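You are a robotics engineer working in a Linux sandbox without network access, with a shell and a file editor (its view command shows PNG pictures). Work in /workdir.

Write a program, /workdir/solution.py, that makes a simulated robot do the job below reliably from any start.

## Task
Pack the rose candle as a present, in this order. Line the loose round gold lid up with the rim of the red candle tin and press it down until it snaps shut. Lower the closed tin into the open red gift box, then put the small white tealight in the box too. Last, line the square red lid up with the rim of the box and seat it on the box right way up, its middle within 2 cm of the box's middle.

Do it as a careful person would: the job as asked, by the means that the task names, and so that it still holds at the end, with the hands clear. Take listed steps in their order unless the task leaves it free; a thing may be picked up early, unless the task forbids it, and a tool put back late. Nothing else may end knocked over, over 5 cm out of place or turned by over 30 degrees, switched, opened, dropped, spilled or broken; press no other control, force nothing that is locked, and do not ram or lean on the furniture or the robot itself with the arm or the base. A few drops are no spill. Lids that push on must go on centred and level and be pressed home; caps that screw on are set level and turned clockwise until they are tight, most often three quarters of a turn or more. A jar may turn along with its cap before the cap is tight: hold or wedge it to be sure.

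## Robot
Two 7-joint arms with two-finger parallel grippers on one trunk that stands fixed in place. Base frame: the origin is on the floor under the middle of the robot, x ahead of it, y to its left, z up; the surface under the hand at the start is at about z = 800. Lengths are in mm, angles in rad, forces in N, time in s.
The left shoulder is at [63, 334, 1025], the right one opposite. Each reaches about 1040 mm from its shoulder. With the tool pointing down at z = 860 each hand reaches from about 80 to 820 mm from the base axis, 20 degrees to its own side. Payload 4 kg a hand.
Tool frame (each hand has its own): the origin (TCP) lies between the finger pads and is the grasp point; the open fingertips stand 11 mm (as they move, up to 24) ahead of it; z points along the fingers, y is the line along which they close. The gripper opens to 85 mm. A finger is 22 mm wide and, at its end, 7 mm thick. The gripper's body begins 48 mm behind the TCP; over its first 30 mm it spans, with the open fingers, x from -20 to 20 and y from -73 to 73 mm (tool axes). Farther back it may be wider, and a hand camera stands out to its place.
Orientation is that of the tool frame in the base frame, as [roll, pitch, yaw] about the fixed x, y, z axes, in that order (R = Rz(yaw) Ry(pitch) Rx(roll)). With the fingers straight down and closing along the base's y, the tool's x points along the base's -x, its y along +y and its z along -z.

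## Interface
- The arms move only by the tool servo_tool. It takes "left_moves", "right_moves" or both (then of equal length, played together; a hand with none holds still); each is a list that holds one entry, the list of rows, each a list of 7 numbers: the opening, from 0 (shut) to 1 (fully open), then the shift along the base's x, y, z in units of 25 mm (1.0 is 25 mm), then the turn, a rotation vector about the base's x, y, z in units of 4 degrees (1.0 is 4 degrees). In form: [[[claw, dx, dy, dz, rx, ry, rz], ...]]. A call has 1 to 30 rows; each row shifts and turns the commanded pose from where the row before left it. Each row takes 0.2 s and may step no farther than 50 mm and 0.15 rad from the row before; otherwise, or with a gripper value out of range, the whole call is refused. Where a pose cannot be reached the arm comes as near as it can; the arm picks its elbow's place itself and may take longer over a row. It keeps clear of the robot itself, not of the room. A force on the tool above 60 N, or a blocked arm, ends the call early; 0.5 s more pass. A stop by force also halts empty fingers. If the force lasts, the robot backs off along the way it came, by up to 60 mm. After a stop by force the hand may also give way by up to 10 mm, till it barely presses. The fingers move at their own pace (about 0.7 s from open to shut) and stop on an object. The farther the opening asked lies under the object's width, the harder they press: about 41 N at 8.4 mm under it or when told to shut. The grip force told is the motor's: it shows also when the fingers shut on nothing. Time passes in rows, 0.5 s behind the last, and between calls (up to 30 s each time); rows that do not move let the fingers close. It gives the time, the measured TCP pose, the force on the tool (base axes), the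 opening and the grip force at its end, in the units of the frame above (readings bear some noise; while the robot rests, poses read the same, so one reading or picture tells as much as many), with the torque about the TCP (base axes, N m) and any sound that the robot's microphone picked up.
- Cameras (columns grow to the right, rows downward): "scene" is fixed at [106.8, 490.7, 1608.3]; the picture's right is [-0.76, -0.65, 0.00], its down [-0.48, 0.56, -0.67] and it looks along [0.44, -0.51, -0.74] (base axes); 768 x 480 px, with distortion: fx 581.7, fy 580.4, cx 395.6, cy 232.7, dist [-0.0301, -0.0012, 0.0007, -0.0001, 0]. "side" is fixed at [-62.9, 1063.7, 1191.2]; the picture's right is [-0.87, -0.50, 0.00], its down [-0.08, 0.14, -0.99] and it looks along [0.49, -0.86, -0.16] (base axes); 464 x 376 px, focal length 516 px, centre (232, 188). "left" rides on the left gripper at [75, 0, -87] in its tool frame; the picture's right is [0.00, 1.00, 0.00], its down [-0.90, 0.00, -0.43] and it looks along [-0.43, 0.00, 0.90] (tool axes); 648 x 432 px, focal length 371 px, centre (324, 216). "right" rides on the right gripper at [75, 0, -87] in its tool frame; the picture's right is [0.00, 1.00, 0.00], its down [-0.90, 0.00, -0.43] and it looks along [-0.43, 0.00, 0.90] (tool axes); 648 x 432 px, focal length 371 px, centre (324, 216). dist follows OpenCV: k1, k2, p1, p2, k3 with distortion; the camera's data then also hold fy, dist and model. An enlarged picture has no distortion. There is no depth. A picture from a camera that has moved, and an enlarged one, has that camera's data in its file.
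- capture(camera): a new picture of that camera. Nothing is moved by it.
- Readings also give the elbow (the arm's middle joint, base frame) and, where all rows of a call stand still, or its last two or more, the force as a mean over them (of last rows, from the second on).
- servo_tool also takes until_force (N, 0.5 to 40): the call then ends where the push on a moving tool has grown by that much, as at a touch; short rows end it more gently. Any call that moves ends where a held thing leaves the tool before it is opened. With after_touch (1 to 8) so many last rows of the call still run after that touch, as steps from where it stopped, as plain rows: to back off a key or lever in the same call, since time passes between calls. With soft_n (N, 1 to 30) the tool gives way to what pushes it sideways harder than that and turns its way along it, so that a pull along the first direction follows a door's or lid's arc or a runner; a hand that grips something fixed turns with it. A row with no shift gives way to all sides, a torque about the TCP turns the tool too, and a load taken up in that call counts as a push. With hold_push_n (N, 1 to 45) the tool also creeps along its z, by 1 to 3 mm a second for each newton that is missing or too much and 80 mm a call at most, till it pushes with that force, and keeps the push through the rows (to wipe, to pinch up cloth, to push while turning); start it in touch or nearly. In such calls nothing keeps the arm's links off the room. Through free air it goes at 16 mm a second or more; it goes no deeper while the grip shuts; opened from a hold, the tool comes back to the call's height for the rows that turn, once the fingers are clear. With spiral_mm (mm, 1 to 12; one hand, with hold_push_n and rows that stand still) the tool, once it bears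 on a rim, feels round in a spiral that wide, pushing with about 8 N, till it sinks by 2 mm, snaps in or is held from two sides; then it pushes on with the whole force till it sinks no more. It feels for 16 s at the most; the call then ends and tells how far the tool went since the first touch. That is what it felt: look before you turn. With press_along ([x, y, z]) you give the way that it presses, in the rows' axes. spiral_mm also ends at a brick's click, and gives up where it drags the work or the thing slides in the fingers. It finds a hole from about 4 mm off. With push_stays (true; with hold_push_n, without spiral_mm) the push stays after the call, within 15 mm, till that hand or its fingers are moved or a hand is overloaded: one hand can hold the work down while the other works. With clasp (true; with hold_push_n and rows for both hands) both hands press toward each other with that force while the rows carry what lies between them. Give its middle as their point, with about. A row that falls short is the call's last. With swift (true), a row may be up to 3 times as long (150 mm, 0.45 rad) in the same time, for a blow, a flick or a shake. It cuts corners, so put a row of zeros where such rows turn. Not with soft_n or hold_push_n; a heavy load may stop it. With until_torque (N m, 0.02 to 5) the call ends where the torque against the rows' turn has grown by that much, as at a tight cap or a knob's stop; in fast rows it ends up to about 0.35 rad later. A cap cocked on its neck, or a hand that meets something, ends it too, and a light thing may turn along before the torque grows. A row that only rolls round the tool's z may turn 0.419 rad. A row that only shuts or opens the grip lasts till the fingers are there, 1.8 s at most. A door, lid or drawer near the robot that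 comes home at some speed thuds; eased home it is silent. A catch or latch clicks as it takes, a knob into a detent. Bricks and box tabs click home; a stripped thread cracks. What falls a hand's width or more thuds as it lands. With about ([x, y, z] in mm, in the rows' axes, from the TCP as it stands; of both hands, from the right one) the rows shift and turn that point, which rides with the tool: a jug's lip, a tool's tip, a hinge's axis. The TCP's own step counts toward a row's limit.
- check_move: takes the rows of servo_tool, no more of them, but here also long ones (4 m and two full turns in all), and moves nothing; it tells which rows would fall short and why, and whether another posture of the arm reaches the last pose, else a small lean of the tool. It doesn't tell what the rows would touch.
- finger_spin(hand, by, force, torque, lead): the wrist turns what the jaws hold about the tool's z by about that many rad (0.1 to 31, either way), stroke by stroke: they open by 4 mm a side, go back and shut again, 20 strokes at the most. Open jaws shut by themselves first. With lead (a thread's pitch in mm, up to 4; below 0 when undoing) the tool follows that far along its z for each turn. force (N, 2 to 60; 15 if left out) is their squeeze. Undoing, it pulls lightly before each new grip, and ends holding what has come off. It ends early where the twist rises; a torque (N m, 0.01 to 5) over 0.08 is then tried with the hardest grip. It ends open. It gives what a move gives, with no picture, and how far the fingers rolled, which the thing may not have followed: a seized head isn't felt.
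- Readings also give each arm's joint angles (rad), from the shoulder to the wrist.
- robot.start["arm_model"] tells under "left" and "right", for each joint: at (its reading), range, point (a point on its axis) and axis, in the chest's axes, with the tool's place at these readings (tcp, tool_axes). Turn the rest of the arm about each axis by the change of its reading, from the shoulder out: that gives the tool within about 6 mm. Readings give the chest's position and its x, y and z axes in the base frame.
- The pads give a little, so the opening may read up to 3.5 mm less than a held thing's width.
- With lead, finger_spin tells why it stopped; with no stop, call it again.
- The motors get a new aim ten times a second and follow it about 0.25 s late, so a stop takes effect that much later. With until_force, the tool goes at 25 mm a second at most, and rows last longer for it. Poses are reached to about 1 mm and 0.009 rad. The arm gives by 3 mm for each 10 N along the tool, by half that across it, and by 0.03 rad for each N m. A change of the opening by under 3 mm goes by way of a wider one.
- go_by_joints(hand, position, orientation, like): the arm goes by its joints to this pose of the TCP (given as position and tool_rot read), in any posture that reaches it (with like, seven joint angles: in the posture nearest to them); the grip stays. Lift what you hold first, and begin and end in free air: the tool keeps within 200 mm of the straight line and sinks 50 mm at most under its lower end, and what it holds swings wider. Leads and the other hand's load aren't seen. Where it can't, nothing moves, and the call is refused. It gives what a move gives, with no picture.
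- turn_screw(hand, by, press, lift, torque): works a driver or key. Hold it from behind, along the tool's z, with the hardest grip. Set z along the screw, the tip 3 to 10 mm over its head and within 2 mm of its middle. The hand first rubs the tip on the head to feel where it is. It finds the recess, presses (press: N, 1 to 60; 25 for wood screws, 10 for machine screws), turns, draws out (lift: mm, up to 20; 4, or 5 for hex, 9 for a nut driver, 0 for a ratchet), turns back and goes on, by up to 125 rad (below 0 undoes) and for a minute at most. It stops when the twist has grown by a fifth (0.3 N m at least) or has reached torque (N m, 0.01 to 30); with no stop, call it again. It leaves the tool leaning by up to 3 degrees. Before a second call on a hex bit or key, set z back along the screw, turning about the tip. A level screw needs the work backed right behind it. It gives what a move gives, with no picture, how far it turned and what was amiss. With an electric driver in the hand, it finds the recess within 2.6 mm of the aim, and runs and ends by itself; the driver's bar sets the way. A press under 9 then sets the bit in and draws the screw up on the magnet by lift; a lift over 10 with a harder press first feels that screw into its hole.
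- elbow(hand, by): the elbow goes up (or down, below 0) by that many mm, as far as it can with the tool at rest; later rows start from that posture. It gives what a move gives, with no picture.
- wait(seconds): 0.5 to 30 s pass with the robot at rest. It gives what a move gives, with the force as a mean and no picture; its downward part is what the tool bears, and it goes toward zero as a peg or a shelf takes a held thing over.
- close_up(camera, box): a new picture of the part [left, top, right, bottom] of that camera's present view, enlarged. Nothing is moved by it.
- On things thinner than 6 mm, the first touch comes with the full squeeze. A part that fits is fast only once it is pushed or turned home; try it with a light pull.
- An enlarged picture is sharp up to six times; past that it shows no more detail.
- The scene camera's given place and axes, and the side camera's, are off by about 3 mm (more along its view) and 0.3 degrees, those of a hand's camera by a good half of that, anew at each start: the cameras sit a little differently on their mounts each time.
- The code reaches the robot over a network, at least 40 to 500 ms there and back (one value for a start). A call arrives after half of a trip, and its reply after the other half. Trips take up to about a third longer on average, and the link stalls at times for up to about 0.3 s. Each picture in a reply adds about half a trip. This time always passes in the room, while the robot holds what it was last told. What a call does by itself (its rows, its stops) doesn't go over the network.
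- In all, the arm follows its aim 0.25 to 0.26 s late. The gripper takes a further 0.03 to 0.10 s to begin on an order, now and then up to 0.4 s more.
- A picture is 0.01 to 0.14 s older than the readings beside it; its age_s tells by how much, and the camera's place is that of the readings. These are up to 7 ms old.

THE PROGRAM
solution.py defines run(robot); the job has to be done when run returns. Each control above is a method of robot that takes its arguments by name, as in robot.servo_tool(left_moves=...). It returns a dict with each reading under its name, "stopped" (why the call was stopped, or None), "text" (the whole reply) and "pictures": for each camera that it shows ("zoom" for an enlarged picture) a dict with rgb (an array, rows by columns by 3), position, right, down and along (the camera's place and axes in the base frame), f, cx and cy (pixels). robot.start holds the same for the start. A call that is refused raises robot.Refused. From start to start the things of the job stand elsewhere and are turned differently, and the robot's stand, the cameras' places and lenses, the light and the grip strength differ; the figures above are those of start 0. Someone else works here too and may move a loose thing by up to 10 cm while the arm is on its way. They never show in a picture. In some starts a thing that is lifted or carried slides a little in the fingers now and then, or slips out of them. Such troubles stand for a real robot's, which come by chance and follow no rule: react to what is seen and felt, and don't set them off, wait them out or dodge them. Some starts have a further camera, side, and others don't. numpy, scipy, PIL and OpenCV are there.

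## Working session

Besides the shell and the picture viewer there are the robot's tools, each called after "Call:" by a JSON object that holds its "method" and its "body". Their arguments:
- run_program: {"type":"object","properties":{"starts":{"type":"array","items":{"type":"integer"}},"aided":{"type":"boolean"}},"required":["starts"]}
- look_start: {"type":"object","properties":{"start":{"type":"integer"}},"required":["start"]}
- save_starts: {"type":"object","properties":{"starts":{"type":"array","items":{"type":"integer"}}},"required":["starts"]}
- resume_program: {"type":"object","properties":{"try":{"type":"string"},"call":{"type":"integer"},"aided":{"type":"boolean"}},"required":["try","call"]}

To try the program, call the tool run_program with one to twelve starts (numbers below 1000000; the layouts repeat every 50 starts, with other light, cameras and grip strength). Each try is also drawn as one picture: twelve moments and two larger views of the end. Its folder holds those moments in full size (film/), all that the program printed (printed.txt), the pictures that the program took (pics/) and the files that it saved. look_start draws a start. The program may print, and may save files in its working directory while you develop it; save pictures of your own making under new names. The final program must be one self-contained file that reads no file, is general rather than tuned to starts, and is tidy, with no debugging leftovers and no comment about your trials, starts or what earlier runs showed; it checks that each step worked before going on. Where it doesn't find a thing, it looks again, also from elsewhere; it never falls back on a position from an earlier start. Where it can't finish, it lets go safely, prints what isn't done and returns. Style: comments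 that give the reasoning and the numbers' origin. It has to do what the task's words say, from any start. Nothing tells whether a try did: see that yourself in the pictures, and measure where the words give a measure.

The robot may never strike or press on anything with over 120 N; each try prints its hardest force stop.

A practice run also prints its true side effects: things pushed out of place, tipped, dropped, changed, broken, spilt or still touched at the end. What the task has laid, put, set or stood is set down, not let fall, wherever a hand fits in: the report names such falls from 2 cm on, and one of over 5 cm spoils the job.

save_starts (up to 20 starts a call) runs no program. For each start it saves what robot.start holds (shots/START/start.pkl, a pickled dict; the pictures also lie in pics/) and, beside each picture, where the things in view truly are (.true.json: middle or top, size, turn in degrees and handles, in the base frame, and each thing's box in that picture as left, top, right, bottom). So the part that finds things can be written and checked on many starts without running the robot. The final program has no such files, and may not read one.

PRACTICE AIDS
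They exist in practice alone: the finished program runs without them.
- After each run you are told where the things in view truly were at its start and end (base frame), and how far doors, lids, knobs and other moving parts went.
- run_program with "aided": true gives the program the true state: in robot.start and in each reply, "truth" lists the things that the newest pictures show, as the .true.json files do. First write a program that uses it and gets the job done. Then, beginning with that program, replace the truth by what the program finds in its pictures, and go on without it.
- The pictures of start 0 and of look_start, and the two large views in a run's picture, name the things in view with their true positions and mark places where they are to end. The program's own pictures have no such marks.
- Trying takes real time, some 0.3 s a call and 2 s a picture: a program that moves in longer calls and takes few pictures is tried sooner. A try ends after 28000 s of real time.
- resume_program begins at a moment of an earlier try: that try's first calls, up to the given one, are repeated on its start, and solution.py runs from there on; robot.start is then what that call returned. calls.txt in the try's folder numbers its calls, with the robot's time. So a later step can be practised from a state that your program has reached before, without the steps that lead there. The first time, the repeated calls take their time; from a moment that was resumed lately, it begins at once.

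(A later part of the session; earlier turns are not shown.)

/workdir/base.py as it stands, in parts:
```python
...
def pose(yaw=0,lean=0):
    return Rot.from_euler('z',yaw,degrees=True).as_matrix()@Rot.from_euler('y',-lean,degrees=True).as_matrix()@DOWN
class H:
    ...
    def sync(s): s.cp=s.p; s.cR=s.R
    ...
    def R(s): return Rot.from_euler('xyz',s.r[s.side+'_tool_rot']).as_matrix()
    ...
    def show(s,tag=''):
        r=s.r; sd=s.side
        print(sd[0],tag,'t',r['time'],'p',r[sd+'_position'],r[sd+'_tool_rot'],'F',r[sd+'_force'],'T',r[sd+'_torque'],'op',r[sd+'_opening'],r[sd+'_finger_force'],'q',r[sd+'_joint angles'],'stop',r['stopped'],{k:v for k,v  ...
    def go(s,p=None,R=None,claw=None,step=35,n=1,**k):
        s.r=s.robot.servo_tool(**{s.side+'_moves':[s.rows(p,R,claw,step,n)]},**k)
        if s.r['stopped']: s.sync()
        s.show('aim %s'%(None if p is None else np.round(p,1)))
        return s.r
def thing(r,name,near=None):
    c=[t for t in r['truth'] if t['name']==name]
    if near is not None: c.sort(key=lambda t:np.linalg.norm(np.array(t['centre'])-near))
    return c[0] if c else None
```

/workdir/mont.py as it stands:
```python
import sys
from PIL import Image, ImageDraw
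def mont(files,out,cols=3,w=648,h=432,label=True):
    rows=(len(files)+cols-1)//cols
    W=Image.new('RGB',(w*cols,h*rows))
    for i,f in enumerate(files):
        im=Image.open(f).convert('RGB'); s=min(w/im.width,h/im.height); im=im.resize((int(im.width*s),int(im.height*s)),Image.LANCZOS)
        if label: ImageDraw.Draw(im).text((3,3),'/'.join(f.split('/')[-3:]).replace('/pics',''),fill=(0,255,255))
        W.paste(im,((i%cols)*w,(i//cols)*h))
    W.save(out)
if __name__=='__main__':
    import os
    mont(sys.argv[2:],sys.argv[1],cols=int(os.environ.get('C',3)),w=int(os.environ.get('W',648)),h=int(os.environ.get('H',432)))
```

Call:
{"method": "run_program", "body": {"starts": [0]}}

```text
start 0: the program ran to its end; ended at 30 s after 22 calls; force stops 0; side effects: none; picture: runs/003_start0/film.png
truly, at the start (base frame, mm): rose tin candle middle [622.0, 230.0, 823.0], turned 35.0 degrees; gift box middle [649.0, 79.0, 848.0], turned -79.0 degrees; tealight middle [417.0, 158.0, 808.0], turned -175.0 degrees; box lid middle [502.0, -234.0, 826.0], turned -173.0 degrees; glass storage jar middle [678.0, 130.0, 1442.0], turned -90.0 degrees; jar candle middle [678.0, 310.0, 1405.0], turned -90.0 degrees; vanilla tin candle middle [510.0, 230.0, 823.0], turned -90.0 degrees; tin lid middle [440.0, 330.0, 805.0], turned -90.0 degrees
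truly, at the end (base frame, mm): rose tin candle middle [622.0, 230.0, 823.0], turned 35.0 degrees; gift box middle [649.0, 79.0, 848.0], turned -79.0 degrees; tealight middle [417.0, 158.0, 808.0], turned -175.0 degrees; box lid middle [502.0, -234.0, 826.0], turned -173.0 degrees; vanilla tin candle middle [510.0, 230.0, 823.0], turned -90.0 degrees; tin lid middle [440.0, 330.0, 805.0], turned -90.0 degrees; tin lid middle [550.0, 430.0, 844.0], turned -90.0 degrees; sage tin candle middle [550.0, 430.0, 823.0], turned -90.0 degrees; jar candle middle [678.0, 310.0, 1405.0], turned -90.0 degrees; glass storage jar middle [678.0, 130.0, 1442.0], turned -90.0 degrees; taper candle middle [469.0, 590.0, 809.0], turned 5.0 degrees
llow a turn about the tool's z of": [2.094, -4.014]}
l aim None t 11.5 p [329.6, 330.4, 1049.9] [3.141, 0.0, -1.047] F [0.4, -1.8, 1.0] T [0.01, 0.03, -0.03] op 38.2 0.1 q [0.311, -0.091, 0.286, 1.93, 0.026, 1.297, 1.016] stop None {"left joints allow a turn about the tool's z of": [2.094, -4.014]}
l aim None t 14.0 p [329.6, 330.4, 1049.9] [3.141, 0.0, -1.047] F [-0.2, -0.9, -0.1] T [0.01, 0.03, 0.02] op 85.0 0.0 q [0.311, -0.091, 0.286, 1.93, 0.026, 1.297, 1.016] stop None {"left joints allow a turn about the tool's z of": [2.094, -4.014]}
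l aim [ 330  330 1050] t 17.2 p [330.0, 330.6, 1050.3] [-3.138, 0.0, -2.62] F [-1.1, 0.4, -0.2] T [0.01, -0.03, 0.02] op 85.0 0.1 q [0.408, -0.098, 0.379, 1.932, 0.033, 1.299, 2.58] stop None {"left joints allow a turn about the tool's z of": [0.524, -5.585]}
l aim [ 480  330 1100] t 20.5 p [480.9, 329.6, 1100.6] [-3.141, 1.047, -2.967] F [0.1, -0.1, -1.3] T [0.01, -0.03, 0.03] op 85.0 0.0 q [0.031, -0.227, -0.195, 2.398, 1.672, 0.321, 1.218] stop None {"left joints allow a turn about the tool's z of": [3.142, -4.189]}
l aim None t 21.3 p [480.9, 329.5, 1100.5] [3.14, 1.047, -2.969] F [0.4, 0.2, 0.2] T [-0.01, 0.01, -0.02] op 85.0 0.0 q [0.033, -0.225, -0.195, 2.398, 1.674, 0.323, 1.216] stop None {"left joints allow a turn about the tool's z of": [3.142, -4.189]}
l aim [ 480  130 1100] t 24.1 p [480.0, 129.4, 1100.9] [3.131, 1.22, 2.957] F [0.3, -0.4, 0.6] T [0.02, 0.01, -0.02] op 85.0 0.0 q [0.353, 0.005, -0.482, 2.426, 2.101, 0.733, 0.648] stop None {"left joints allow a turn about the tool's z of": [2.443, -3.665]}
l aim None t 25.7 p [479.6, 128.5, 1100.6] [3.131, 1.22, 2.957] F [-0.3, -0.2, -0.8] T [0.02, 0.0, -0.01] op 85.0 0.1 q [0.356, 0.005, -0.483, 2.426, 2.096, 0.735, 0.649] stop None {"left joints allow a turn about the tool's z of": [2.269, -3.665]}
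l aim [ 400  450 1100] t 29.1 p [446.7, 268.8, 1100.8] [-3.135, 1.178, -3.046] F [0.5, 0.5, 0.3] T [0.0, 0.0, -0.01] op 85.0 0.1 q [-0.646, -0.447, -0.845, 2.532, 2.758, 0.223, -0.023] stop None {'left hand out of reach, approached as far as the arm can': 'row 5 (row 5: joint 4 at its end (1 is at the shoulder); short by 23.0 mm and 0.035 rad)', "left joints allow a turn about the tool's z of": [3.316, -3.84]}
l aim None t 29.9 p [446.9, 268.6, 1101.0] [-3.135, 1.18, -3.044] F [-1.6, 0.3, -0.3] T [-0.01, -0.01, 0.03] op 85.0 0.0 q [-0.646, -0.445, -0.845, 2.532, 2.756, 0.223, -0.021] stop None {"left joints allow a turn about the tool's z of": [3.316, -3.84]}
```

```bash
cd /workdir; P=runs/003_start0/pics; ls $P; python3 mont.py pics/a.png $(ls $P/*.png | grep -v /000_)
```

```text
000_left.json
000_left.png
000_right.json
000_right.png
000_scene.json
000_scene.png
000_side.json
000_side.png
003_zoom.json
003_zoom.png
007_zoom.json
007_zoom.png
009_zoom.json
009_zoom.png
011_zoom.json
011_zoom.png
018_left.json
018_left.png
022_left.json
022_left.png
026_left.json
026_left.png
027_zoom.json
027_zoom.png
```

View /workdir/pics/a.png

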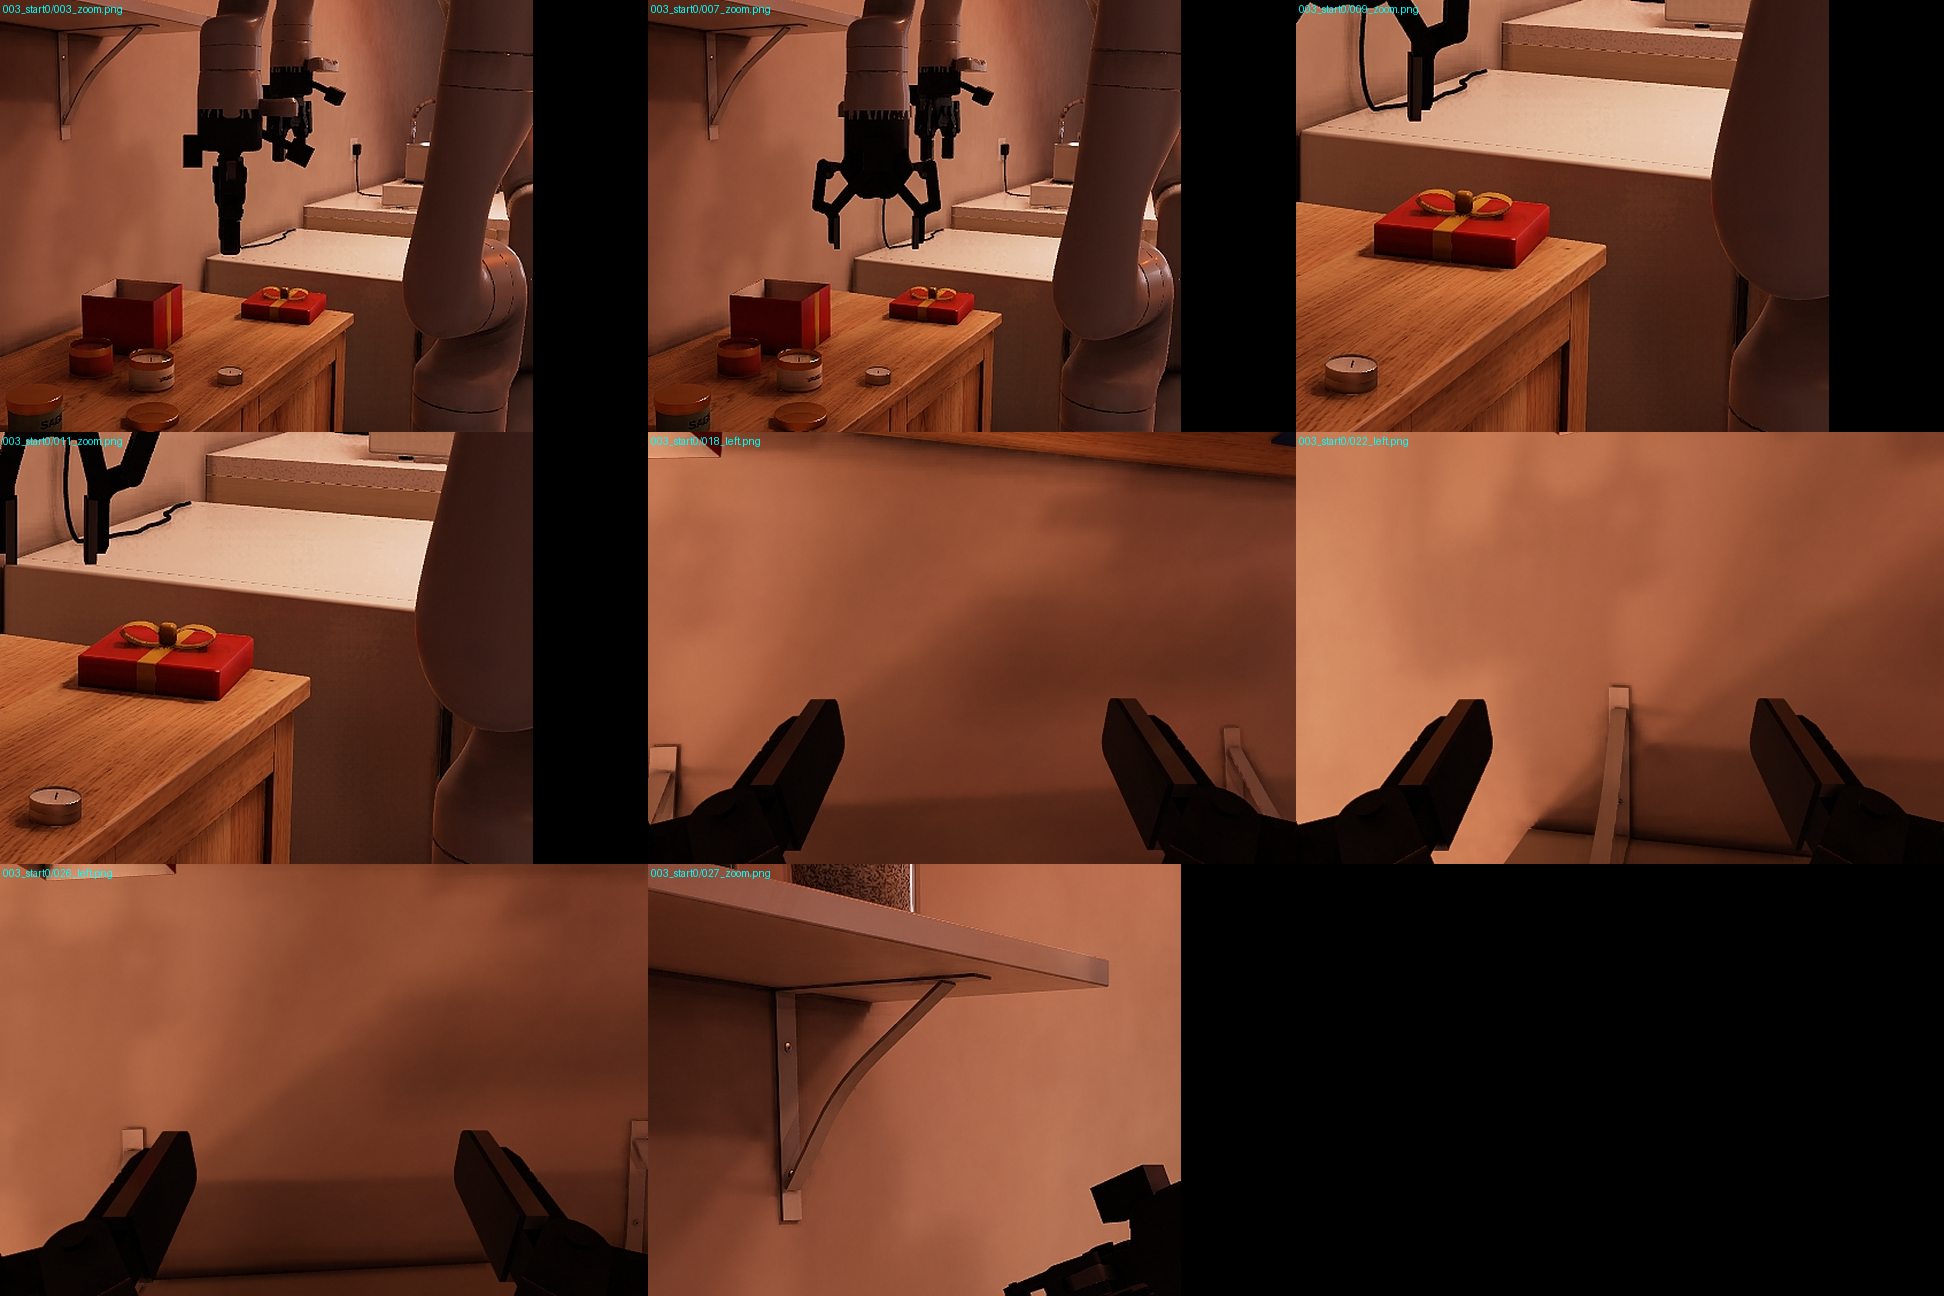

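```bash
cd /workdir; cat > cam.py <<'E'
import json,numpy as np,cv2
def load(f):
    c=json.load(open(f.replace('.png','.json')))
    c={k:(np.array(v) if isinstance(v,list) else v) for k,v in c.items()}
    c['rgb']=cv2.imread(f)[:,:,::-1].copy(); return c
def ray(c,u,v):
    d=c['along']+c['right']*(u-c['cx'])/c['f']+c['down']*(v-c['cy'])/c['f']; return d/np.linalg.norm(d)
def tri(obs):
    A=np.zeros((3,3));b=np.zeros(3)
    for c,u,v in obs:
        d=ray(c,u,v);M=np.eye(3)-np.outer(d,d);A+=M;b+=M@c['position']
    return np.linalg.solve(A,b)
def plane(c,u,v,n,p):
    d=ray(c,u,v); n=np.array(n,float); return c['position']+d*((np.array(p)-c['position'])@n)/(d@n)
E
python3 -c "
from cam import *
P='runs/003_start0/pics/'
a,b,c,z=[load(P+f) for f in ['018_left.png','022_left.png','026_left.png','027_zoom.png']]
print(z['rgb'].shape)
s=z['rgb'].shape[0]/432
p=tri([(a,17,314),(b,323,255),(c,133,265),(z,143*s,357*s)]);print('foot',p)
print('foot2',tri([(a,584,296),(c,640,257)]))
for n,(u,v) in dict(top=(138,126),bracetop=(300,120),armend=(340,113),mid=(205,222),mid2=(250,172),low=(170,275),bracefoot=(145,325)).items(): print(n,plane(z,u*s,(v)*s,[0,1,0],p).round())
print('shelf corner',plane(z,460*s,122*s,[0,0,1],[0,0,1335]).round(),plane(z,222*s,138*s,[0,0,1],[0,0,1335]).round())
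h=load(P+'003_zoom.png'); s=h['rgb'].shape[0]/432
from base import pose
for f,yaw,pts in [('003_zoom.png',30,dict(tip=(230,254),box_lo=(183,168),box_hi=(183,135),box_in=(200,168),cam_lo=(305,168),cam_out=(314,150),cam_in=(287,158),vis_lo=(297,116),vis_hi=(297,98),wrist=(198,110),wrist2=(262,90),link=(214,175),link2=(247,175),foll=(218,205),foll2=(243,205),body=(200,152))),
   ('007_zoom.png',120,dict(tip=(184,249),tip2=(274,249),foll=(165,208),foll2=(293,208),drv=(169,163),drv2=(290,163),palm=(229,199),back=(181,245)))]:
  h=load(P+f);R=pose(yaw);T=np.array([330,330,1050.])
  n=R[:,1] if yaw==30 else R[:,0]
  for k,(u,v) in pts.items(): print(k,(R.T@(plane(h,u*s,v*s,n,T)-T)).round())
l=load('start0/pics/000_right.png')
print('edges',plane(l,300,48,[0,0,1],[0,0,800]),plane(l,300,351,[0,0,1],[0,0,800]),plane(l,145,49,[0,0,1],[0,0,800]))
"

```

```text
(376, 464, 3)
foot [ 798.37493708   71.145955   1148.52154835]
foot2 [ 813.7360955   748.98947723 1150.32733566]
top [ 797.   71. 1333.]
bracetop [ 636.   71. 1328.]
armend [ 599.   71. 1331.]
mid [ 730.   71. 1255.]
mid2 [ 685.   71. 1292.]
low [ 768.   71. 1213.]
bracefoot [ 796.   71. 1172.]
shelf corner [ 565.  -52. 1335.] [ 809.  -54. 1335.]
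tip [ 1. -0. 21.]
box_lo [-54.   0. -80.]
box_hi [ -53.    0. -118.]
box_in [-34.   0. -80.]
cam_lo [ 87.   0. -80.]
cam_out [  97.    0. -101.]
cam_in [ 66.  -0. -91.]
vis_lo [  77.    0. -139.]
vis_hi [  77.   -0. -159.]
wrist [ -36.    0. -146.]
wrist2 [  37.    0. -168.]
link [-18.  -0. -72.]
link2 [ 20.   0. -72.]
foll [-13.   0. -37.]
foll2 [ 16.   0. -37.]
body [-34.  -0. -98.]
tip [ -0. -53.  15.]
tip2 [ 0. 53. 15.]
foll [ -0. -75. -34.]
foll2 [ -0.  74. -33.]
drv [  0. -70. -86.]
drv2 [ -0.  70. -86.]
palm [ -0.  -0. -44.]
back [ -0. -56.  10.]
edges [ 378.64929006 -139.14150068  800.        ] [ 791.95738769 -150.74893286  800.        ] [ 379.54589225 -296.87839208  800.        ]
```

```bash
cd /workdir; cat >> base.py <<'E'
def tip(w): # fingertip ahead of TCP
    return 11+np.sqrt(57.5**2-(37-(85.4-w)/2)**2)-44
def fine(h,p,R):
    h.go(p,R); h.go(h.cp+(np.array(p)-h.p)); 
def tr(robot,name,near=None,cam='left'):
    r=robot.capture(camera=cam); t=thing(r,name,near); print('   TRUE',t); return t
E
cat base.py > solution.py; cat >> solution.py <<'E'
def run(robot):
    L=H(robot,'left')
    R=pose(12,12); z=R[:,2]
    lid=np.array([440,330,804.]); tin=np.array([622,230,804.+38])
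    L.go(lid-z*tip(70)+[0,0,60],R,claw=82/85)
    fine(L,lid-z*tip(70)+[0,0,15],R)
    L.go(L.cp-[0,0,15],n=3,until_force=5)
    L.go(claw=0); L.go(n=2)
    L.go(L.cp+[0,0,70]); tr(robot,'tin lid',lid)
    fine(L,tin-z*tip(70)+[0,0,20],R); tr(robot,'tin lid',tin)
    robot.close_up(camera='side',box=[110,230,190,300])
    L.go(L.cp-[0,0,8],n=2)
    for i in range(22):
        L.go(L.cp-[0,0,1.5],n=2)
        if L.r['left_force'][2]>45 or L.r['left_force'][2]<-45: break
    tr(robot,'tin lid',tin)
    robot.close_up(camera='side',box=[110,230,190,300])
    L.go(L.p)
    L.go(L.cp+[0,0,40],n=4); tr(robot,'rose tin candle'); L.go(n=3)
    robot.close_up(camera='side',box=[110,220,190,290])
E
```

```text
(no output)
```

Call:
{"method": "run_program", "body": {"starts": [0], "aided": true}}

```text
start 0: the program ran to its end; ended at 44 s after 42 calls; force stops 0; side effects: tin candle/cap is still touched; picture: runs/004_start0/film.png
truly, at the start (base frame, mm): rose tin candle middle [622.0, 230.0, 823.0], turned 35.0 degrees; gift box middle [649.0, 79.0, 848.0], turned -79.0 degrees; tealight middle [417.0, 158.0, 808.0], turned -175.0 degrees; box lid middle [502.0, -234.0, 826.0], turned -173.0 degrees; glass storage jar middle [678.0, 130.0, 1442.0], turned -90.0 degrees; jar candle middle [678.0, 310.0, 1405.0], turned -90.0 degrees; vanilla tin candle middle [510.0, 230.0, 823.0], turned -90.0 degrees; tin lid middle [440.0, 330.0, 805.0], turned -90.0 degrees
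truly, at the end (base frame, mm): rose tin candle middle [624.0, 229.0, 860.0], turned 35.0 degrees; gift box middle [649.0, 79.0, 848.0], turned -79.0 degrees; tealight middle [417.0, 158.0, 808.0], turned -175.0 degrees; box lid middle [502.0, -234.0, 826.0], turned -173.0 degrees; tin lid middle [625.0, 229.0, 881.0], turned -91.0 degrees; vanilla tin candle middle [510.0, 230.0, 823.0], turned -90.0 degrees; tin lid middle [550.0, 430.0, 844.0], turned -90.0 degrees; sage tin candle middle [550.0, 430.0, 823.0], turned -90.0 degrees; top sideboard drawer middle [522.0, 400.0, 630.0], slid to 0.0 (shut 0.0, open 308.0); taper candle middle [529.0, 590.0, 809.0], turned 5.0 degrees; taper candle middle [469.0, 590.0, 809.0], turned 5.0 degrees; glass storage jar middle [678.0, 130.0, 1442.0], turned -90.0 degrees
truly, parts that move: top sideboard drawer slides from 0 (shut) to 308 (open) mm: 0 at the start, 0 to 0 on the way, 0 at the end; middle sideboard drawer slides from 0 (shut) to 308 (open) mm: 0 at the start, 0 to 0 on the way, 0 at the end
 0.169, 0.698, 2.59] stop None {"left joints allow a turn about the tool's z of": [1.047, -6.283]}
l aim [620.  230.  843.5] t 35.1 p [622.5, 228.7, 860.8] [-3.137, 0.233, -2.936] F [-7.2, 0.8, 28.7] T [0.06, 0.04, 0.01] op 69.5 40.9 q [0.206, 0.665, -0.03, 1.574, 0.171, 0.696, 2.59] stop None {"left joints allow a turn about the tool's z of": [1.047, -6.283]}
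l aim [620. 230. 842.] t 36.2 p [622.8, 228.7, 860.1] [-3.136, 0.23, -2.931] F [-6.5, 0.7, 30.1] T [0.05, 0.0, -0.02] op 69.5 40.9 q [0.206, 0.667, -0.028, 1.571, 0.171, 0.698, 2.585] stop None {"left joints allow a turn about the tool's z of": [1.047, -6.283]}
l aim [620.  230.  840.5] t 37.2 p [622.6, 228.8, 851.4] [-3.141, 0.227, -2.931] F [-3.7, 0.6, 19.8] T [0.16, -0.21, 0.12] op 69.5 40.9 q [0.213, 0.682, -0.023, 1.574, 0.175, 0.688, 2.576] stop None {"left joints allow a turn about the tool's z of": [1.047, -6.283], 'heard': 'snap'}
l aim [620. 230. 839.] t 38.3 p [622.6, 228.6, 851.2] [3.14, 0.23, -2.931] F [-4.2, 0.2, 21.7] T [0.26, -0.07, 0.02] op 69.5 40.7 q [0.215, 0.682, -0.021, 1.576, 0.178, 0.682, 2.573] stop None {"left joints allow a turn about the tool's z of": [1.047, -6.283]}
l aim [620.  230.  837.5] t 39.3 p [622.8, 228.6, 851.2] [3.142, 0.23, -2.929] F [-3.9, 0.6, 22.5] T [0.2, 0.0, 0.01] op 69.5 40.5 q [0.215, 0.682, -0.021, 1.576, 0.178, 0.682, 2.573] stop None {"left joints allow a turn about the tool's z of": [1.047, -6.283]}
   TRUE {'name': 'tin lid', 'centre': [625.0, 229.0, 844.0], 'size': [72.0, 70.0, 11.0], 'yaw': -91.0, 'tilt': 0, 'foot_top_z': [838.0, 849.0]}
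l aim [622.8 228.6 851.2] t 40.6 p [623.4, 228.5, 851.4] [3.14, 0.22, -2.928] F [0.9, 0.9, 4.1] T [0.07, -0.19, 0.04] op 69.5 40.9 q [0.209, 0.686, -0.03, 1.564, 0.176, 0.7, 2.576] stop None {"left joints allow a turn about the tool's z of": [1.047, -6.283]}
l aim [622.8 228.6 891.2] t 42.1 p [622.1, 229.0, 888.5] [3.14, 0.209, -2.929] F [0.1, -0.4, -1.3] T [-0.05, 0.01, -0.03] op 69.5 41.1 q [0.209, 0.635, -0.023, 1.515, 0.143, 0.806, 2.613] stop None {"left joints allow a turn about the tool's z of": [1.047, -6.283]}
   TRUE {'name': 'rose tin candle', 'centre': [624.0, 229.0, 860.0], 'size': [66.0, 66.0, 46.0], 'yaw': 35.0, 'tilt': 1, 'foot_top_z': [837.0, 884.0]}
l aim None t 43.6 p [621.9, 228.9, 888.1] [3.14, 0.209, -2.929] F [1.0, 0.7, -1.7] T [0.0, -0.02, 0.03] op 69.5 40.7 q [0.209, 0.635, -0.023, 1.515, 0.143, 0.806, 2.613] stop None {"left joints allow a turn about the tool's z of": [1.047, -6.283]}
```

```bash
cd /workdir; D=$(ls -d runs/* | tail -1); sed -e 's/ q \[[^]]*\]//; s/{"left joints[^]]*\]//' $D/printed.txt; python3 mont.py pics/a.png $(ls $D/pics/*.png | grep -v /000_)
```

```text
l aim [436.6 329.3 880.1] t 3.8 p [436.1, 330.4, 878.9] [3.138, 0.213, -2.934] F [-0.3, -0.6, -0.2] T [-0.02, -0.01, 0.01] op 82.6 0.0 stop None }
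l aim [436.6 329.3 835.1] t 5.0 p [436.4, 328.8, 834.0] [3.138, 0.213, -2.934] F [0.1, -0.1, 0.1] T [0.03, -0.02, 0.02] op 82.6 0.1 stop None }
l aim [436.9 329.8 836.2] t 6.6 p [436.5, 330.3, 835.2] [3.138, 0.213, -2.934] F [0.5, 0.5, 0.8] T [-0.01, -0.02, 0.03] op 82.6 0.2 stop None }
l aim [436.9 329.8 821.2] t 7.9 p [436.0, 330.3, 820.7] [3.138, 0.213, -2.934] F [0.2, -0.4, 0.8] T [0.0, 0.01, 0.04] op 82.6 0.1 stop None }
l aim None t 9.6 p [436.0, 329.5, 821.4] [-3.141, 0.215, -2.936] F [-0.4, -0.5, -0.4] T [0.02, -0.02, 0.05] op 69.5 40.3 stop None }
l aim None t 10.7 p [436.0, 329.5, 821.4] [-3.141, 0.215, -2.936] F [0.0, 0.1, 0.4] T [0.0, 0.0, 0.01] op 69.5 41.0 stop None }
l aim [436.9 329.8 891.2] t 11.8 p [436.0, 330.5, 889.5] [-3.141, 0.215, -2.936] F [0.4, -0.1, 0.1] T [0.01, 0.03, 0.02] op 69.5 40.3 stop None }
   TRUE {'name': 'tin lid', 'centre': [440.0, 332.0, 874.0], 'size': [72.0, 70.0, 11.0], 'yaw': -91.0, 'tilt': 0, 'foot_top_z': [868.0, 880.0]}
l aim [618.6 229.3 878.1] t 13.8 p [617.3, 228.6, 877.7] [3.14, 0.213, -2.936] F [0.6, 0.2, -0.2] T [0.03, 0.01, 0.0] op 69.5 40.5 stop None }
l aim [620.  230.  878.5] t 14.7 p [619.1, 229.8, 877.5] [-3.141, 0.215, -2.936] F [0.2, -0.3, 0.4] T [0.01, 0.03, -0.02] op 69.5 40.6 stop None }
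   TRUE {'name': 'tin lid', 'centre': [623.0, 231.0, 862.0], 'size': [72.0, 70.0, 11.0], 'yaw': -91.0, 'tilt': 0, 'foot_top_z': [856.0, 868.0]}
l aim [620.  230.  870.5] t 16.2 p [618.4, 230.4, 869.7] [3.141, 0.213, -2.936] F [0.3, 0.2, -0.1] T [0.01, -0.02, 0.02] op 69.5 40.4 stop None }
l aim [620. 230. 869.] t 17.2 p [618.7, 230.2, 868.3] [3.141, 0.213, -2.936] F [-0.7, -0.2, -0.6] T [0.02, 0.0, 0.01] op 69.5 40.7 stop None }
l aim [620.  230.  867.5] t 18.3 p [618.4, 230.1, 866.9] [-3.14, 0.214, -2.936] F [-0.4, 0.5, 1.6] T [-0.07, -0.01, 0.0] op 69.5 40.8 stop None }
l aim [620. 230. 866.] t 19.3 p [618.5, 230.0, 866.8] [-3.138, 0.214, -2.936] F [-1.1, 0.5, 4.0] T [-0.11, 0.0, 0.02] op 69.5 40.6 stop None }
l aim [620.  230.  864.5] t 20.4 p [618.7, 229.9, 866.7] [-3.137, 0.215, -2.936] F [-1.3, 0.6, 6.2] T [-0.16, 0.04, 0.0] op 69.5 40.4 stop None }
l aim [620. 230. 863.] t 21.4 p [619.2, 229.8, 866.6] [-3.137, 0.215, -2.936] F [-1.6, 0.1, 9.4] T [-0.18, 0.1, -0.06] op 69.5 41.4 stop None }
l aim [620.  230.  861.5] t 22.5 p [619.5, 229.6, 866.1] [-3.134, 0.213, -2.935] F [-2.3, 1.1, 9.5] T [-0.17, 0.14, -0.08] op 69.5 41.3 stop None }
l aim [620. 230. 860.] t 23.5 p [619.9, 229.6, 865.8] [-3.133, 0.214, -2.936] F [-2.8, 1.2, 11.5] T [-0.25, 0.13, -0.05] op 69.5 40.3 stop None }
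l aim [620.  230.  858.5] t 24.6 p [620.2, 229.5, 865.3] [-3.129, 0.218, -2.934] F [-2.5, 0.9, 13.3] T [-0.33, 0.08, -0.03] op 69.5 40.7 stop None }
l aim [620. 230. 857.] t 25.7 p [620.7, 229.1, 863.0] [-3.133, 0.22, -2.934] F [-1.2, 1.1, 11.7] T [-0.14, 0.08, -0.02] op 69.5 40.8 stop None }
l aim [620.  230.  855.5] t 26.7 p [620.8, 229.1, 862.9] [-3.133, 0.22, -2.934] F [-1.1, -0.2, 13.6] T [-0.19, 0.07, 0.04] op 69.5 40.9 stop None }
l aim [620. 230. 854.] t 27.8 p [620.9, 229.1, 862.8] [-3.131, 0.222, -2.932] F [-2.1, 1.9, 16.6] T [-0.19, 0.09, 0.04] op 69.5 40.8 stop None }
l aim [620.  230.  852.5] t 28.8 p [620.9, 228.9, 862.5] [-3.136, 0.225, -2.936] F [-2.1, 2.1, 17.7] T [0.04, 0.04, -0.03] op 69.5 40.5 stop None }
l aim [620. 230. 851.] t 29.9 p [621.1, 228.7, 862.4] [-3.138, 0.224, -2.936] F [-5.6, 0.9, 22.5] T [0.04, 0.13, 0.0] op 69.5 40.7 stop None }
l aim [620.  230.  849.5] t 30.9 p [621.3, 228.8, 862.4] [-3.138, 0.225, -2.936] F [-5.8, -0.2, 23.3] T [0.03, 0.16, 0.02] op 69.5 41.7 stop None }
l aim [620. 230. 848.] t 32.0 p [621.5, 228.7, 862.3] [-3.138, 0.227, -2.936] F [-5.3, 1.4, 25.5] T [0.0, 0.14, -0.04] op 69.5 40.8 stop None }
l aim [620.  230.  846.5] t 33.0 p [621.7, 228.6, 862.3] [-3.138, 0.228, -2.936] F [-6.1, 0.8, 27.2] T [0.04, 0.12, 0.04] op 69.5 40.2 stop None }
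l aim [620. 230. 845.] t 34.1 p [622.1, 228.6, 861.3] [-3.135, 0.23, -2.936] F [-5.4, 0.8, 27.5] T [-0.01, 0.08, 0.01] op 69.5 40.7 stop None }
l aim [620.  230.  843.5] t 35.1 p [622.5, 228.7, 860.8] [-3.137, 0.233, -2.936] F [-7.2, 0.8, 28.7] T [0.06, 0.04, 0.01] op 69.5 40.9 stop None }
l aim [620. 230. 842.] t 36.2 p [622.8, 228.7, 860.1] [-3.136, 0.23, -2.931] F [-6.5, 0.7, 30.1] T [0.05, 0.0, -0.02] op 69.5 40.9 stop None }
l aim [620.  230.  840.5] t 37.2 p [622.6, 228.8, 851.4] [-3.141, 0.227, -2.931] F [-3.7, 0.6, 19.8] T [0.16, -0.21, 0.12] op 69.5 40.9 stop None , 'heard': 'snap'}
l aim [620. 230. 839.] t 38.3 p [622.6, 228.6, 851.2] [3.14, 0.23, -2.931] F [-4.2, 0.2, 21.7] T [0.26, -0.07, 0.02] op 69.5 40.7 stop None }
l aim [620.  230.  837.5] t 39.3 p [622.8, 228.6, 851.2] [3.142, 0.23, -2.929] F [-3.9, 0.6, 22.5] T [0.2, 0.0, 0.01] op 69.5 40.5 stop None }
   TRUE {'name': 'tin lid', 'centre': [625.0, 229.0, 844.0], 'size': [72.0, 70.0, 11.0], 'yaw': -91.0, 'tilt': 0, 'foot_top_z': [838.0, 849.0]}
l aim [622.8 228.6 851.2] t 40.6 p [623.4, 228.5, 851.4] [3.14, 0.22, -2.928] F [0.9, 0.9, 4.1] T [0.07, -0.19, 0.04] op 69.5 40.9 stop None }
l aim [622.8 228.6 891.2] t 42.1 p [622.1, 229.0, 888.5] [3.14, 0.209, -2.929] F [0.1, -0.4, -1.3] T [-0.05, 0.01, -0.03] op 69.5 41.1 stop None }
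   TRUE {'name': 'rose tin candle', 'centre': [624.0, 229.0, 860.0], 'size': [66.0, 66.0, 46.0], 'yaw': 35.0, 'tilt': 1, 'foot_top_z': [837.0, 884.0]}
l aim None t 43.6 p [621.9, 228.9, 888.1] [3.14, 0.209, -2.929] F [1.0, 0.7, -1.7] T [0.0, -0.02, 0.03] op 69.5 40.7 stop None }
```

View /workdir/pics/a.png

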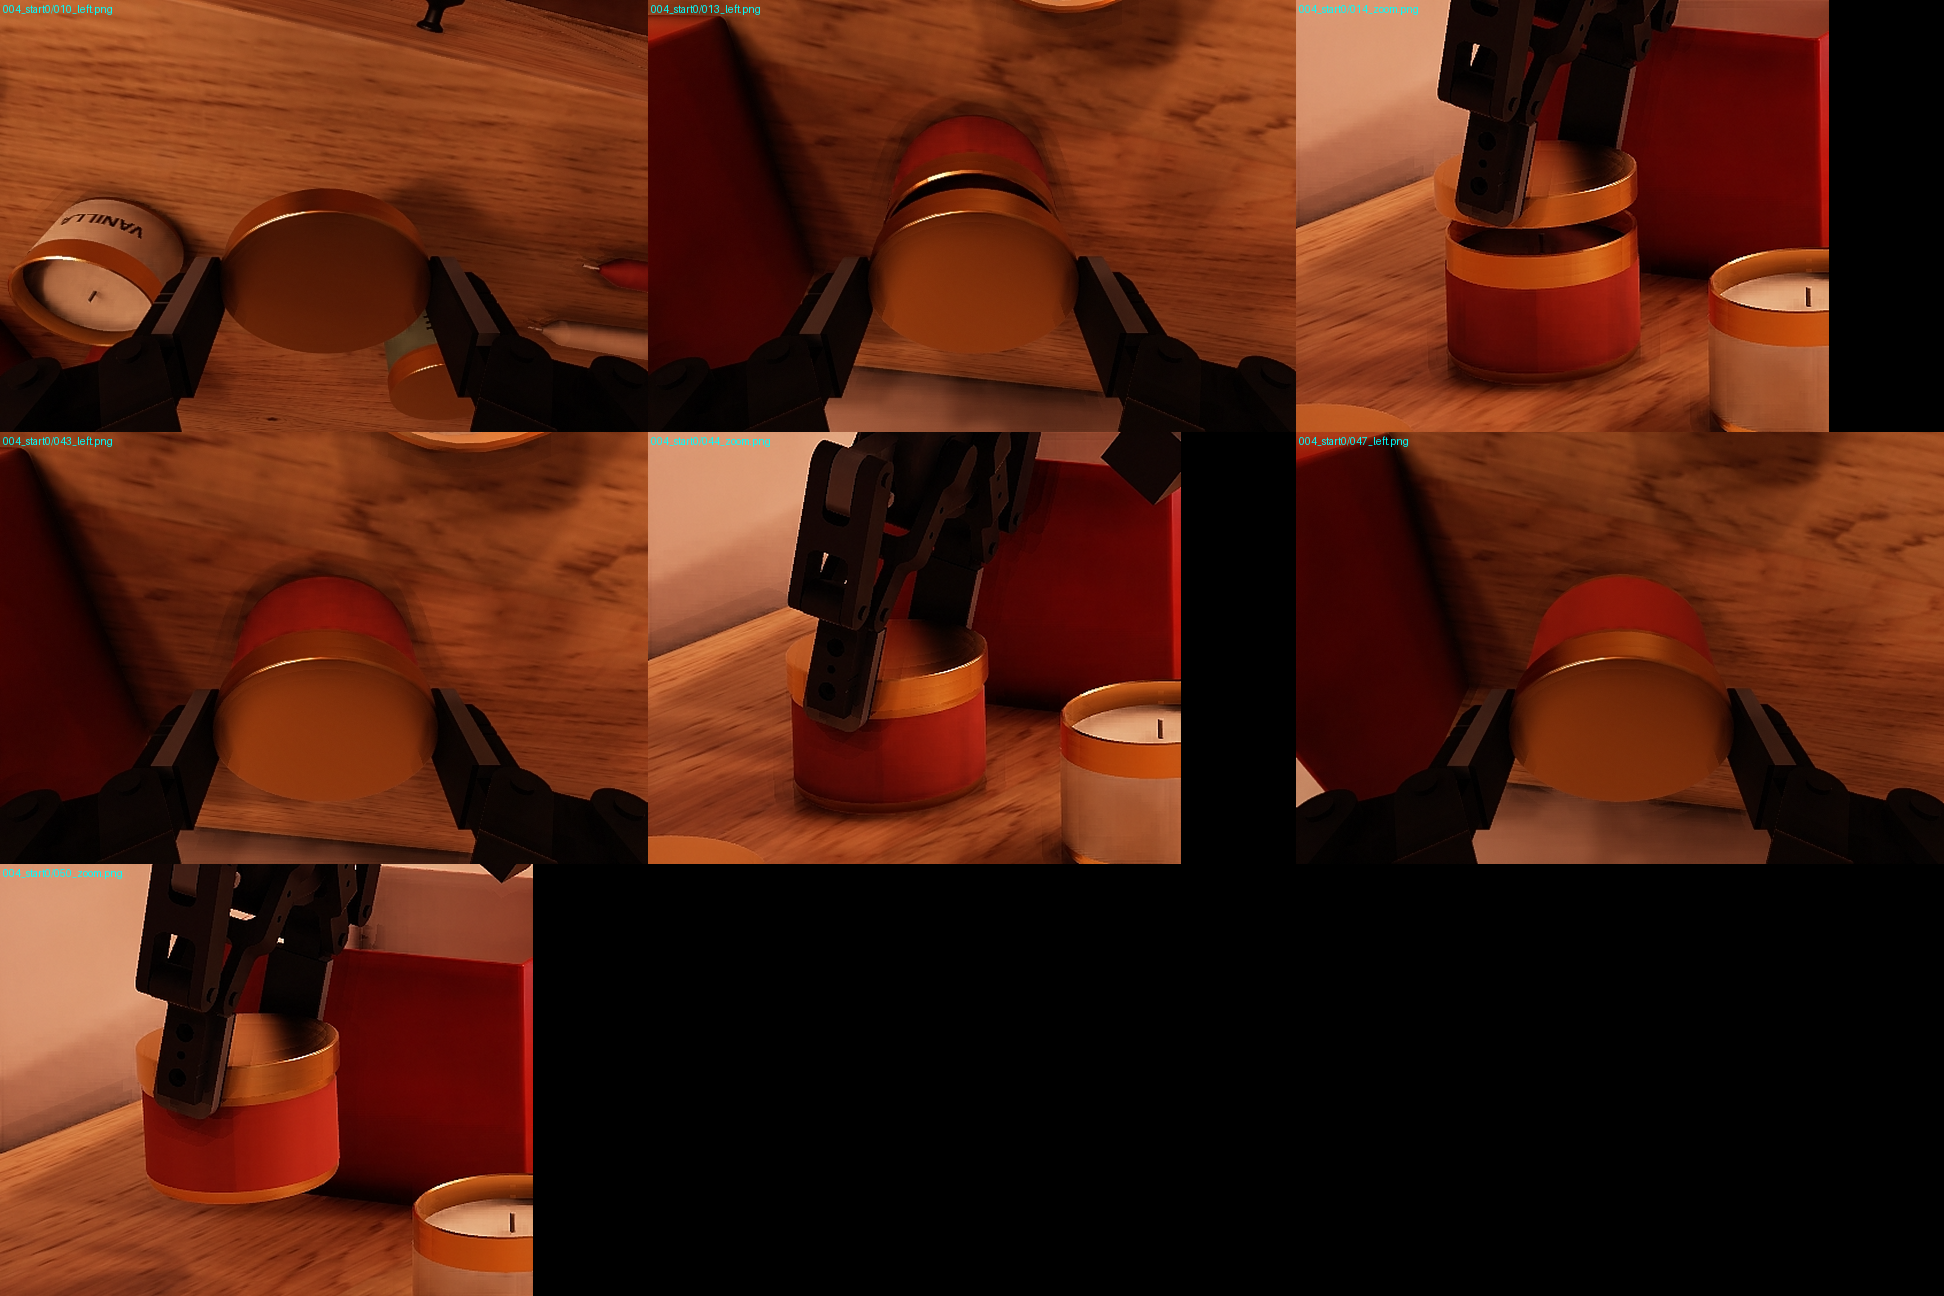

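```bash
cd /workdir; cat runs/004_start0/calls.txt | head -14 | tr '\n' ';'; sed -i "s/,'q',r\[sd+'_joint angles'\]//; s/not k.startswith(('left_','right_','chest'))/not k.startswith(('left_','right_','chest','left joints','right joints'))/" base.py
cat base.py > solution.py; cat >> solution.py <<'E'
def run(robot):
    L=H(robot,'left'); L.claw=0
    R=pose(12,12); z=R[:,2]
    for off in [(2,0),(0,-2.5),(-2.5,2.5),(0,0)]:
        t=tr(robot,'rose tin candle'); l=tr(robot,'tin lid',L.p)
        aim=L.p+np.array(t['centre'])-l['centre']+[*off,0]; aim[2]=872
        print('OFFSET',off)
        fine(L,aim,R)
        L.go(L.cp-[0,0,12],n=6,until_force=2)
        L.go(n=3,hold_push_n=12,spiral_mm=5,press_along=[0,0,-1])
        tr(robot,'rose tin candle'); l=tr(robot,'tin lid',L.p)
        if off!=(0,0): L.sync(); L.go(L.p+[0,0,20],n=3)
    L.sync(); L.go(L.p,claw=82/85,n=3)
    l=tr(robot,'tin lid',L.p)
    L.go(L.cp+[0,0,30]); L.go(claw=0)
    c=np.array(l['centre'],float); c[2]=862
    L.go(c-z*24.2)
    L.go(L.cp-[0,0,20],n=6,until_force=3)
    L.go(n=3,hold_push_n=42,press_along=[0,0,-1])
    L.go(n=3,hold_push_n=5,press_along=[0,0,-1])
    L.sync(); L.go(L.p+[0,0,30])
    tr(robot,'rose tin candle'); l=tr(robot,'tin lid',L.p)
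E
```

```text
1 3.8 s servo_tool;2 5.0 s servo_tool;3 6.6 s servo_tool;4 7.9 s servo_tool;5 9.6 s servo_tool;6 10.7 s servo_tool;7 11.8 s servo_tool;8 11.9 s capture;9 13.8 s servo_tool;10 14.7 s servo_tool;11 14.8 s capture;12 15.0 s close_up;13 16.2 s servo_tool;14 17.2 s servo_tool;
```

Call:
{"method": "resume_program", "body": {"try": "004_start0", "call": 11, "aided": true}}

```text
start 0: the program ran to its end; ended at 99 s after 46 calls; force stops 0; side effects: none; picture: runs/005_start0/film.png
truly, at the start (base frame, mm): rose tin candle middle [622.0, 230.0, 823.0], turned 35.0 degrees; gift box middle [649.0, 79.0, 848.0], turned -79.0 degrees; tealight middle [417.0, 158.0, 808.0], turned -175.0 degrees; box lid middle [502.0, -234.0, 826.0], turned -173.0 degrees; glass storage jar middle [678.0, 130.0, 1442.0], turned -90.0 degrees; jar candle middle [678.0, 310.0, 1405.0], turned -90.0 degrees; vanilla tin candle middle [510.0, 230.0, 823.0], turned -90.0 degrees; tin lid middle [440.0, 330.0, 805.0], turned -90.0 degrees
truly, at the end (base frame, mm): rose tin candle middle [622.0, 218.0, 823.0], turned 41.0 degrees; gift box middle [649.0, 79.0, 848.0], turned -79.0 degrees; tealight middle [417.0, 158.0, 808.0], turned -175.0 degrees; box lid middle [502.0, -234.0, 826.0], turned -173.0 degrees; tin lid middle [622.0, 218.0, 844.0], turned -91.0 degrees; vanilla tin candle middle [510.0, 230.0, 823.0], turned -90.0 degrees; tin lid middle [550.0, 430.0, 844.0], turned -90.0 degrees; sage tin candle middle [550.0, 430.0, 823.0], turned -90.0 degrees; top sideboard drawer middle [522.0, 400.0, 630.0], slid to 0.0 (shut 0.0, open 308.0); taper candle middle [529.0, 590.0, 809.0], turned 5.0 degrees; taper candle middle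 [469.0, 590.0, 809.0], turned 5.0 degrees; glass storage jar middle [678.0, 130.0, 1442.0], turned -90.0 degrees
truly, parts that move: top sideboard drawer slides from 0 (shut) to 308 (open) mm: 0 at the start, 0 to 0 on the way, 0 at the end; middle sideboard drawer slides from 0 (shut) to 308 (open) mm: 0 at the start, 0 to 0 on the way, 0 at the end
 (left hand): it sank and bears again, or is held from two sides; the commanded pose is now the measured one {'the left tool went since the first touch': [-2.4, -5.4, -6.4], 'stopped in row 3 (left hand)': 'it sank and bears again, or is held from two sides; the commanded pose is now the measured one'}
   TRUE {'name': 'rose tin candle', 'centre': [621.0, 218.0, 823.0], 'size': [66.0, 66.0, 46.0], 'yaw': 41.0, 'tilt': 0, 'foot_top_z': [800.0, 846.0]}
   TRUE {'name': 'tin lid', 'centre': [621.0, 218.0, 845.0], 'size': [72.0, 70.0, 11.0], 'yaw': -91.0, 'tilt': 0, 'foot_top_z': [839.0, 851.0]}
l aim [617.4 217.7 860.4] t 90.4 p [617.8, 217.5, 859.4] [-3.138, 0.206, -2.936] F [-0.9, 0.5, -0.7] T [-0.01, -0.01, -0.04] op 82.8 0.1 stop None {}
   TRUE {'name': 'tin lid', 'centre': [621.0, 218.0, 845.0], 'size': [72.0, 70.0, 11.0], 'yaw': -91.0, 'tilt': 0, 'foot_top_z': [839.0, 850.0]}
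l aim [617.4 217.7 890.4] t 91.5 p [617.6, 217.1, 890.0] [-3.138, 0.204, -2.935] F [-0.8, 0.9, -0.6] T [-0.05, 0.0, 0.0] op 82.8 0.0 stop None {}
l aim None t 92.9 p [617.8, 217.0, 890.3] [-3.138, 0.206, -2.936] F [-1.2, 0.2, -0.3] T [0.0, -0.02, 0.01] op 0.0 32.6 stop None {}
l aim [616.1 217.  885.7] t 93.8 p [616.1, 216.7, 885.5] [-3.138, 0.206, -2.936] F [0.2, 0.1, 0.4] T [0.01, 0.0, -0.04] op 0.0 32.6 stop None {}
l aim [616.1 217.  865.7] t 95.3 p [617.0, 216.8, 875.7] [-3.138, 0.206, -2.936] F [1.2, 0.5, 1.3] T [0.0, 0.0, 0.04] op 0.0 30.4 stop stopped in row 5 (left hand): the force on the tool changed by as much as was asked; the commanded pose now lies on the row's line, as far along as the tool got {'stopped in row 5 (left hand)': "the force on the tool changed by as much as was asked; the commanded pose now lies on the row's line, as far along as the tool got"}
l aim None t 96.7 p [618.2, 216.4, 874.0] [-3.136, 0.213, -2.936] F [-6.1, 2.6, 24.1] T [-0.01, 0.27, 0.01] op 0.0 31.3 stop None {'heard': 'snap'}
l aim None t 97.9 p [618.3, 216.4, 874.4] [-3.136, 0.211, -2.936] F [0.0, 0.4, 5.9] T [-0.04, 0.03, 0.0] op 0.0 31.3 stop None {}
l aim [618.3 216.4 904.4] t 98.8 p [616.6, 216.5, 900.7] [-3.136, 0.206, -2.936] F [-0.5, 0.7, -0.7] T [0.02, 0.02, -0.03] op 0.0 32.6 stop None {}
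   TRUE {'name': 'rose tin candle', 'centre': [622.0, 218.0, 823.0], 'size': [66.0, 66.0, 46.0], 'yaw': 41.0, 'tilt': 0, 'foot_top_z': [800.0, 846.0]}
   TRUE {'name': 'tin lid', 'centre': [622.0, 218.0, 844.0], 'size': [72.0, 70.0, 11.0], 'yaw': -91.0, 'tilt': 0, 'foot_top_z': [838.0, 849.0]}
```

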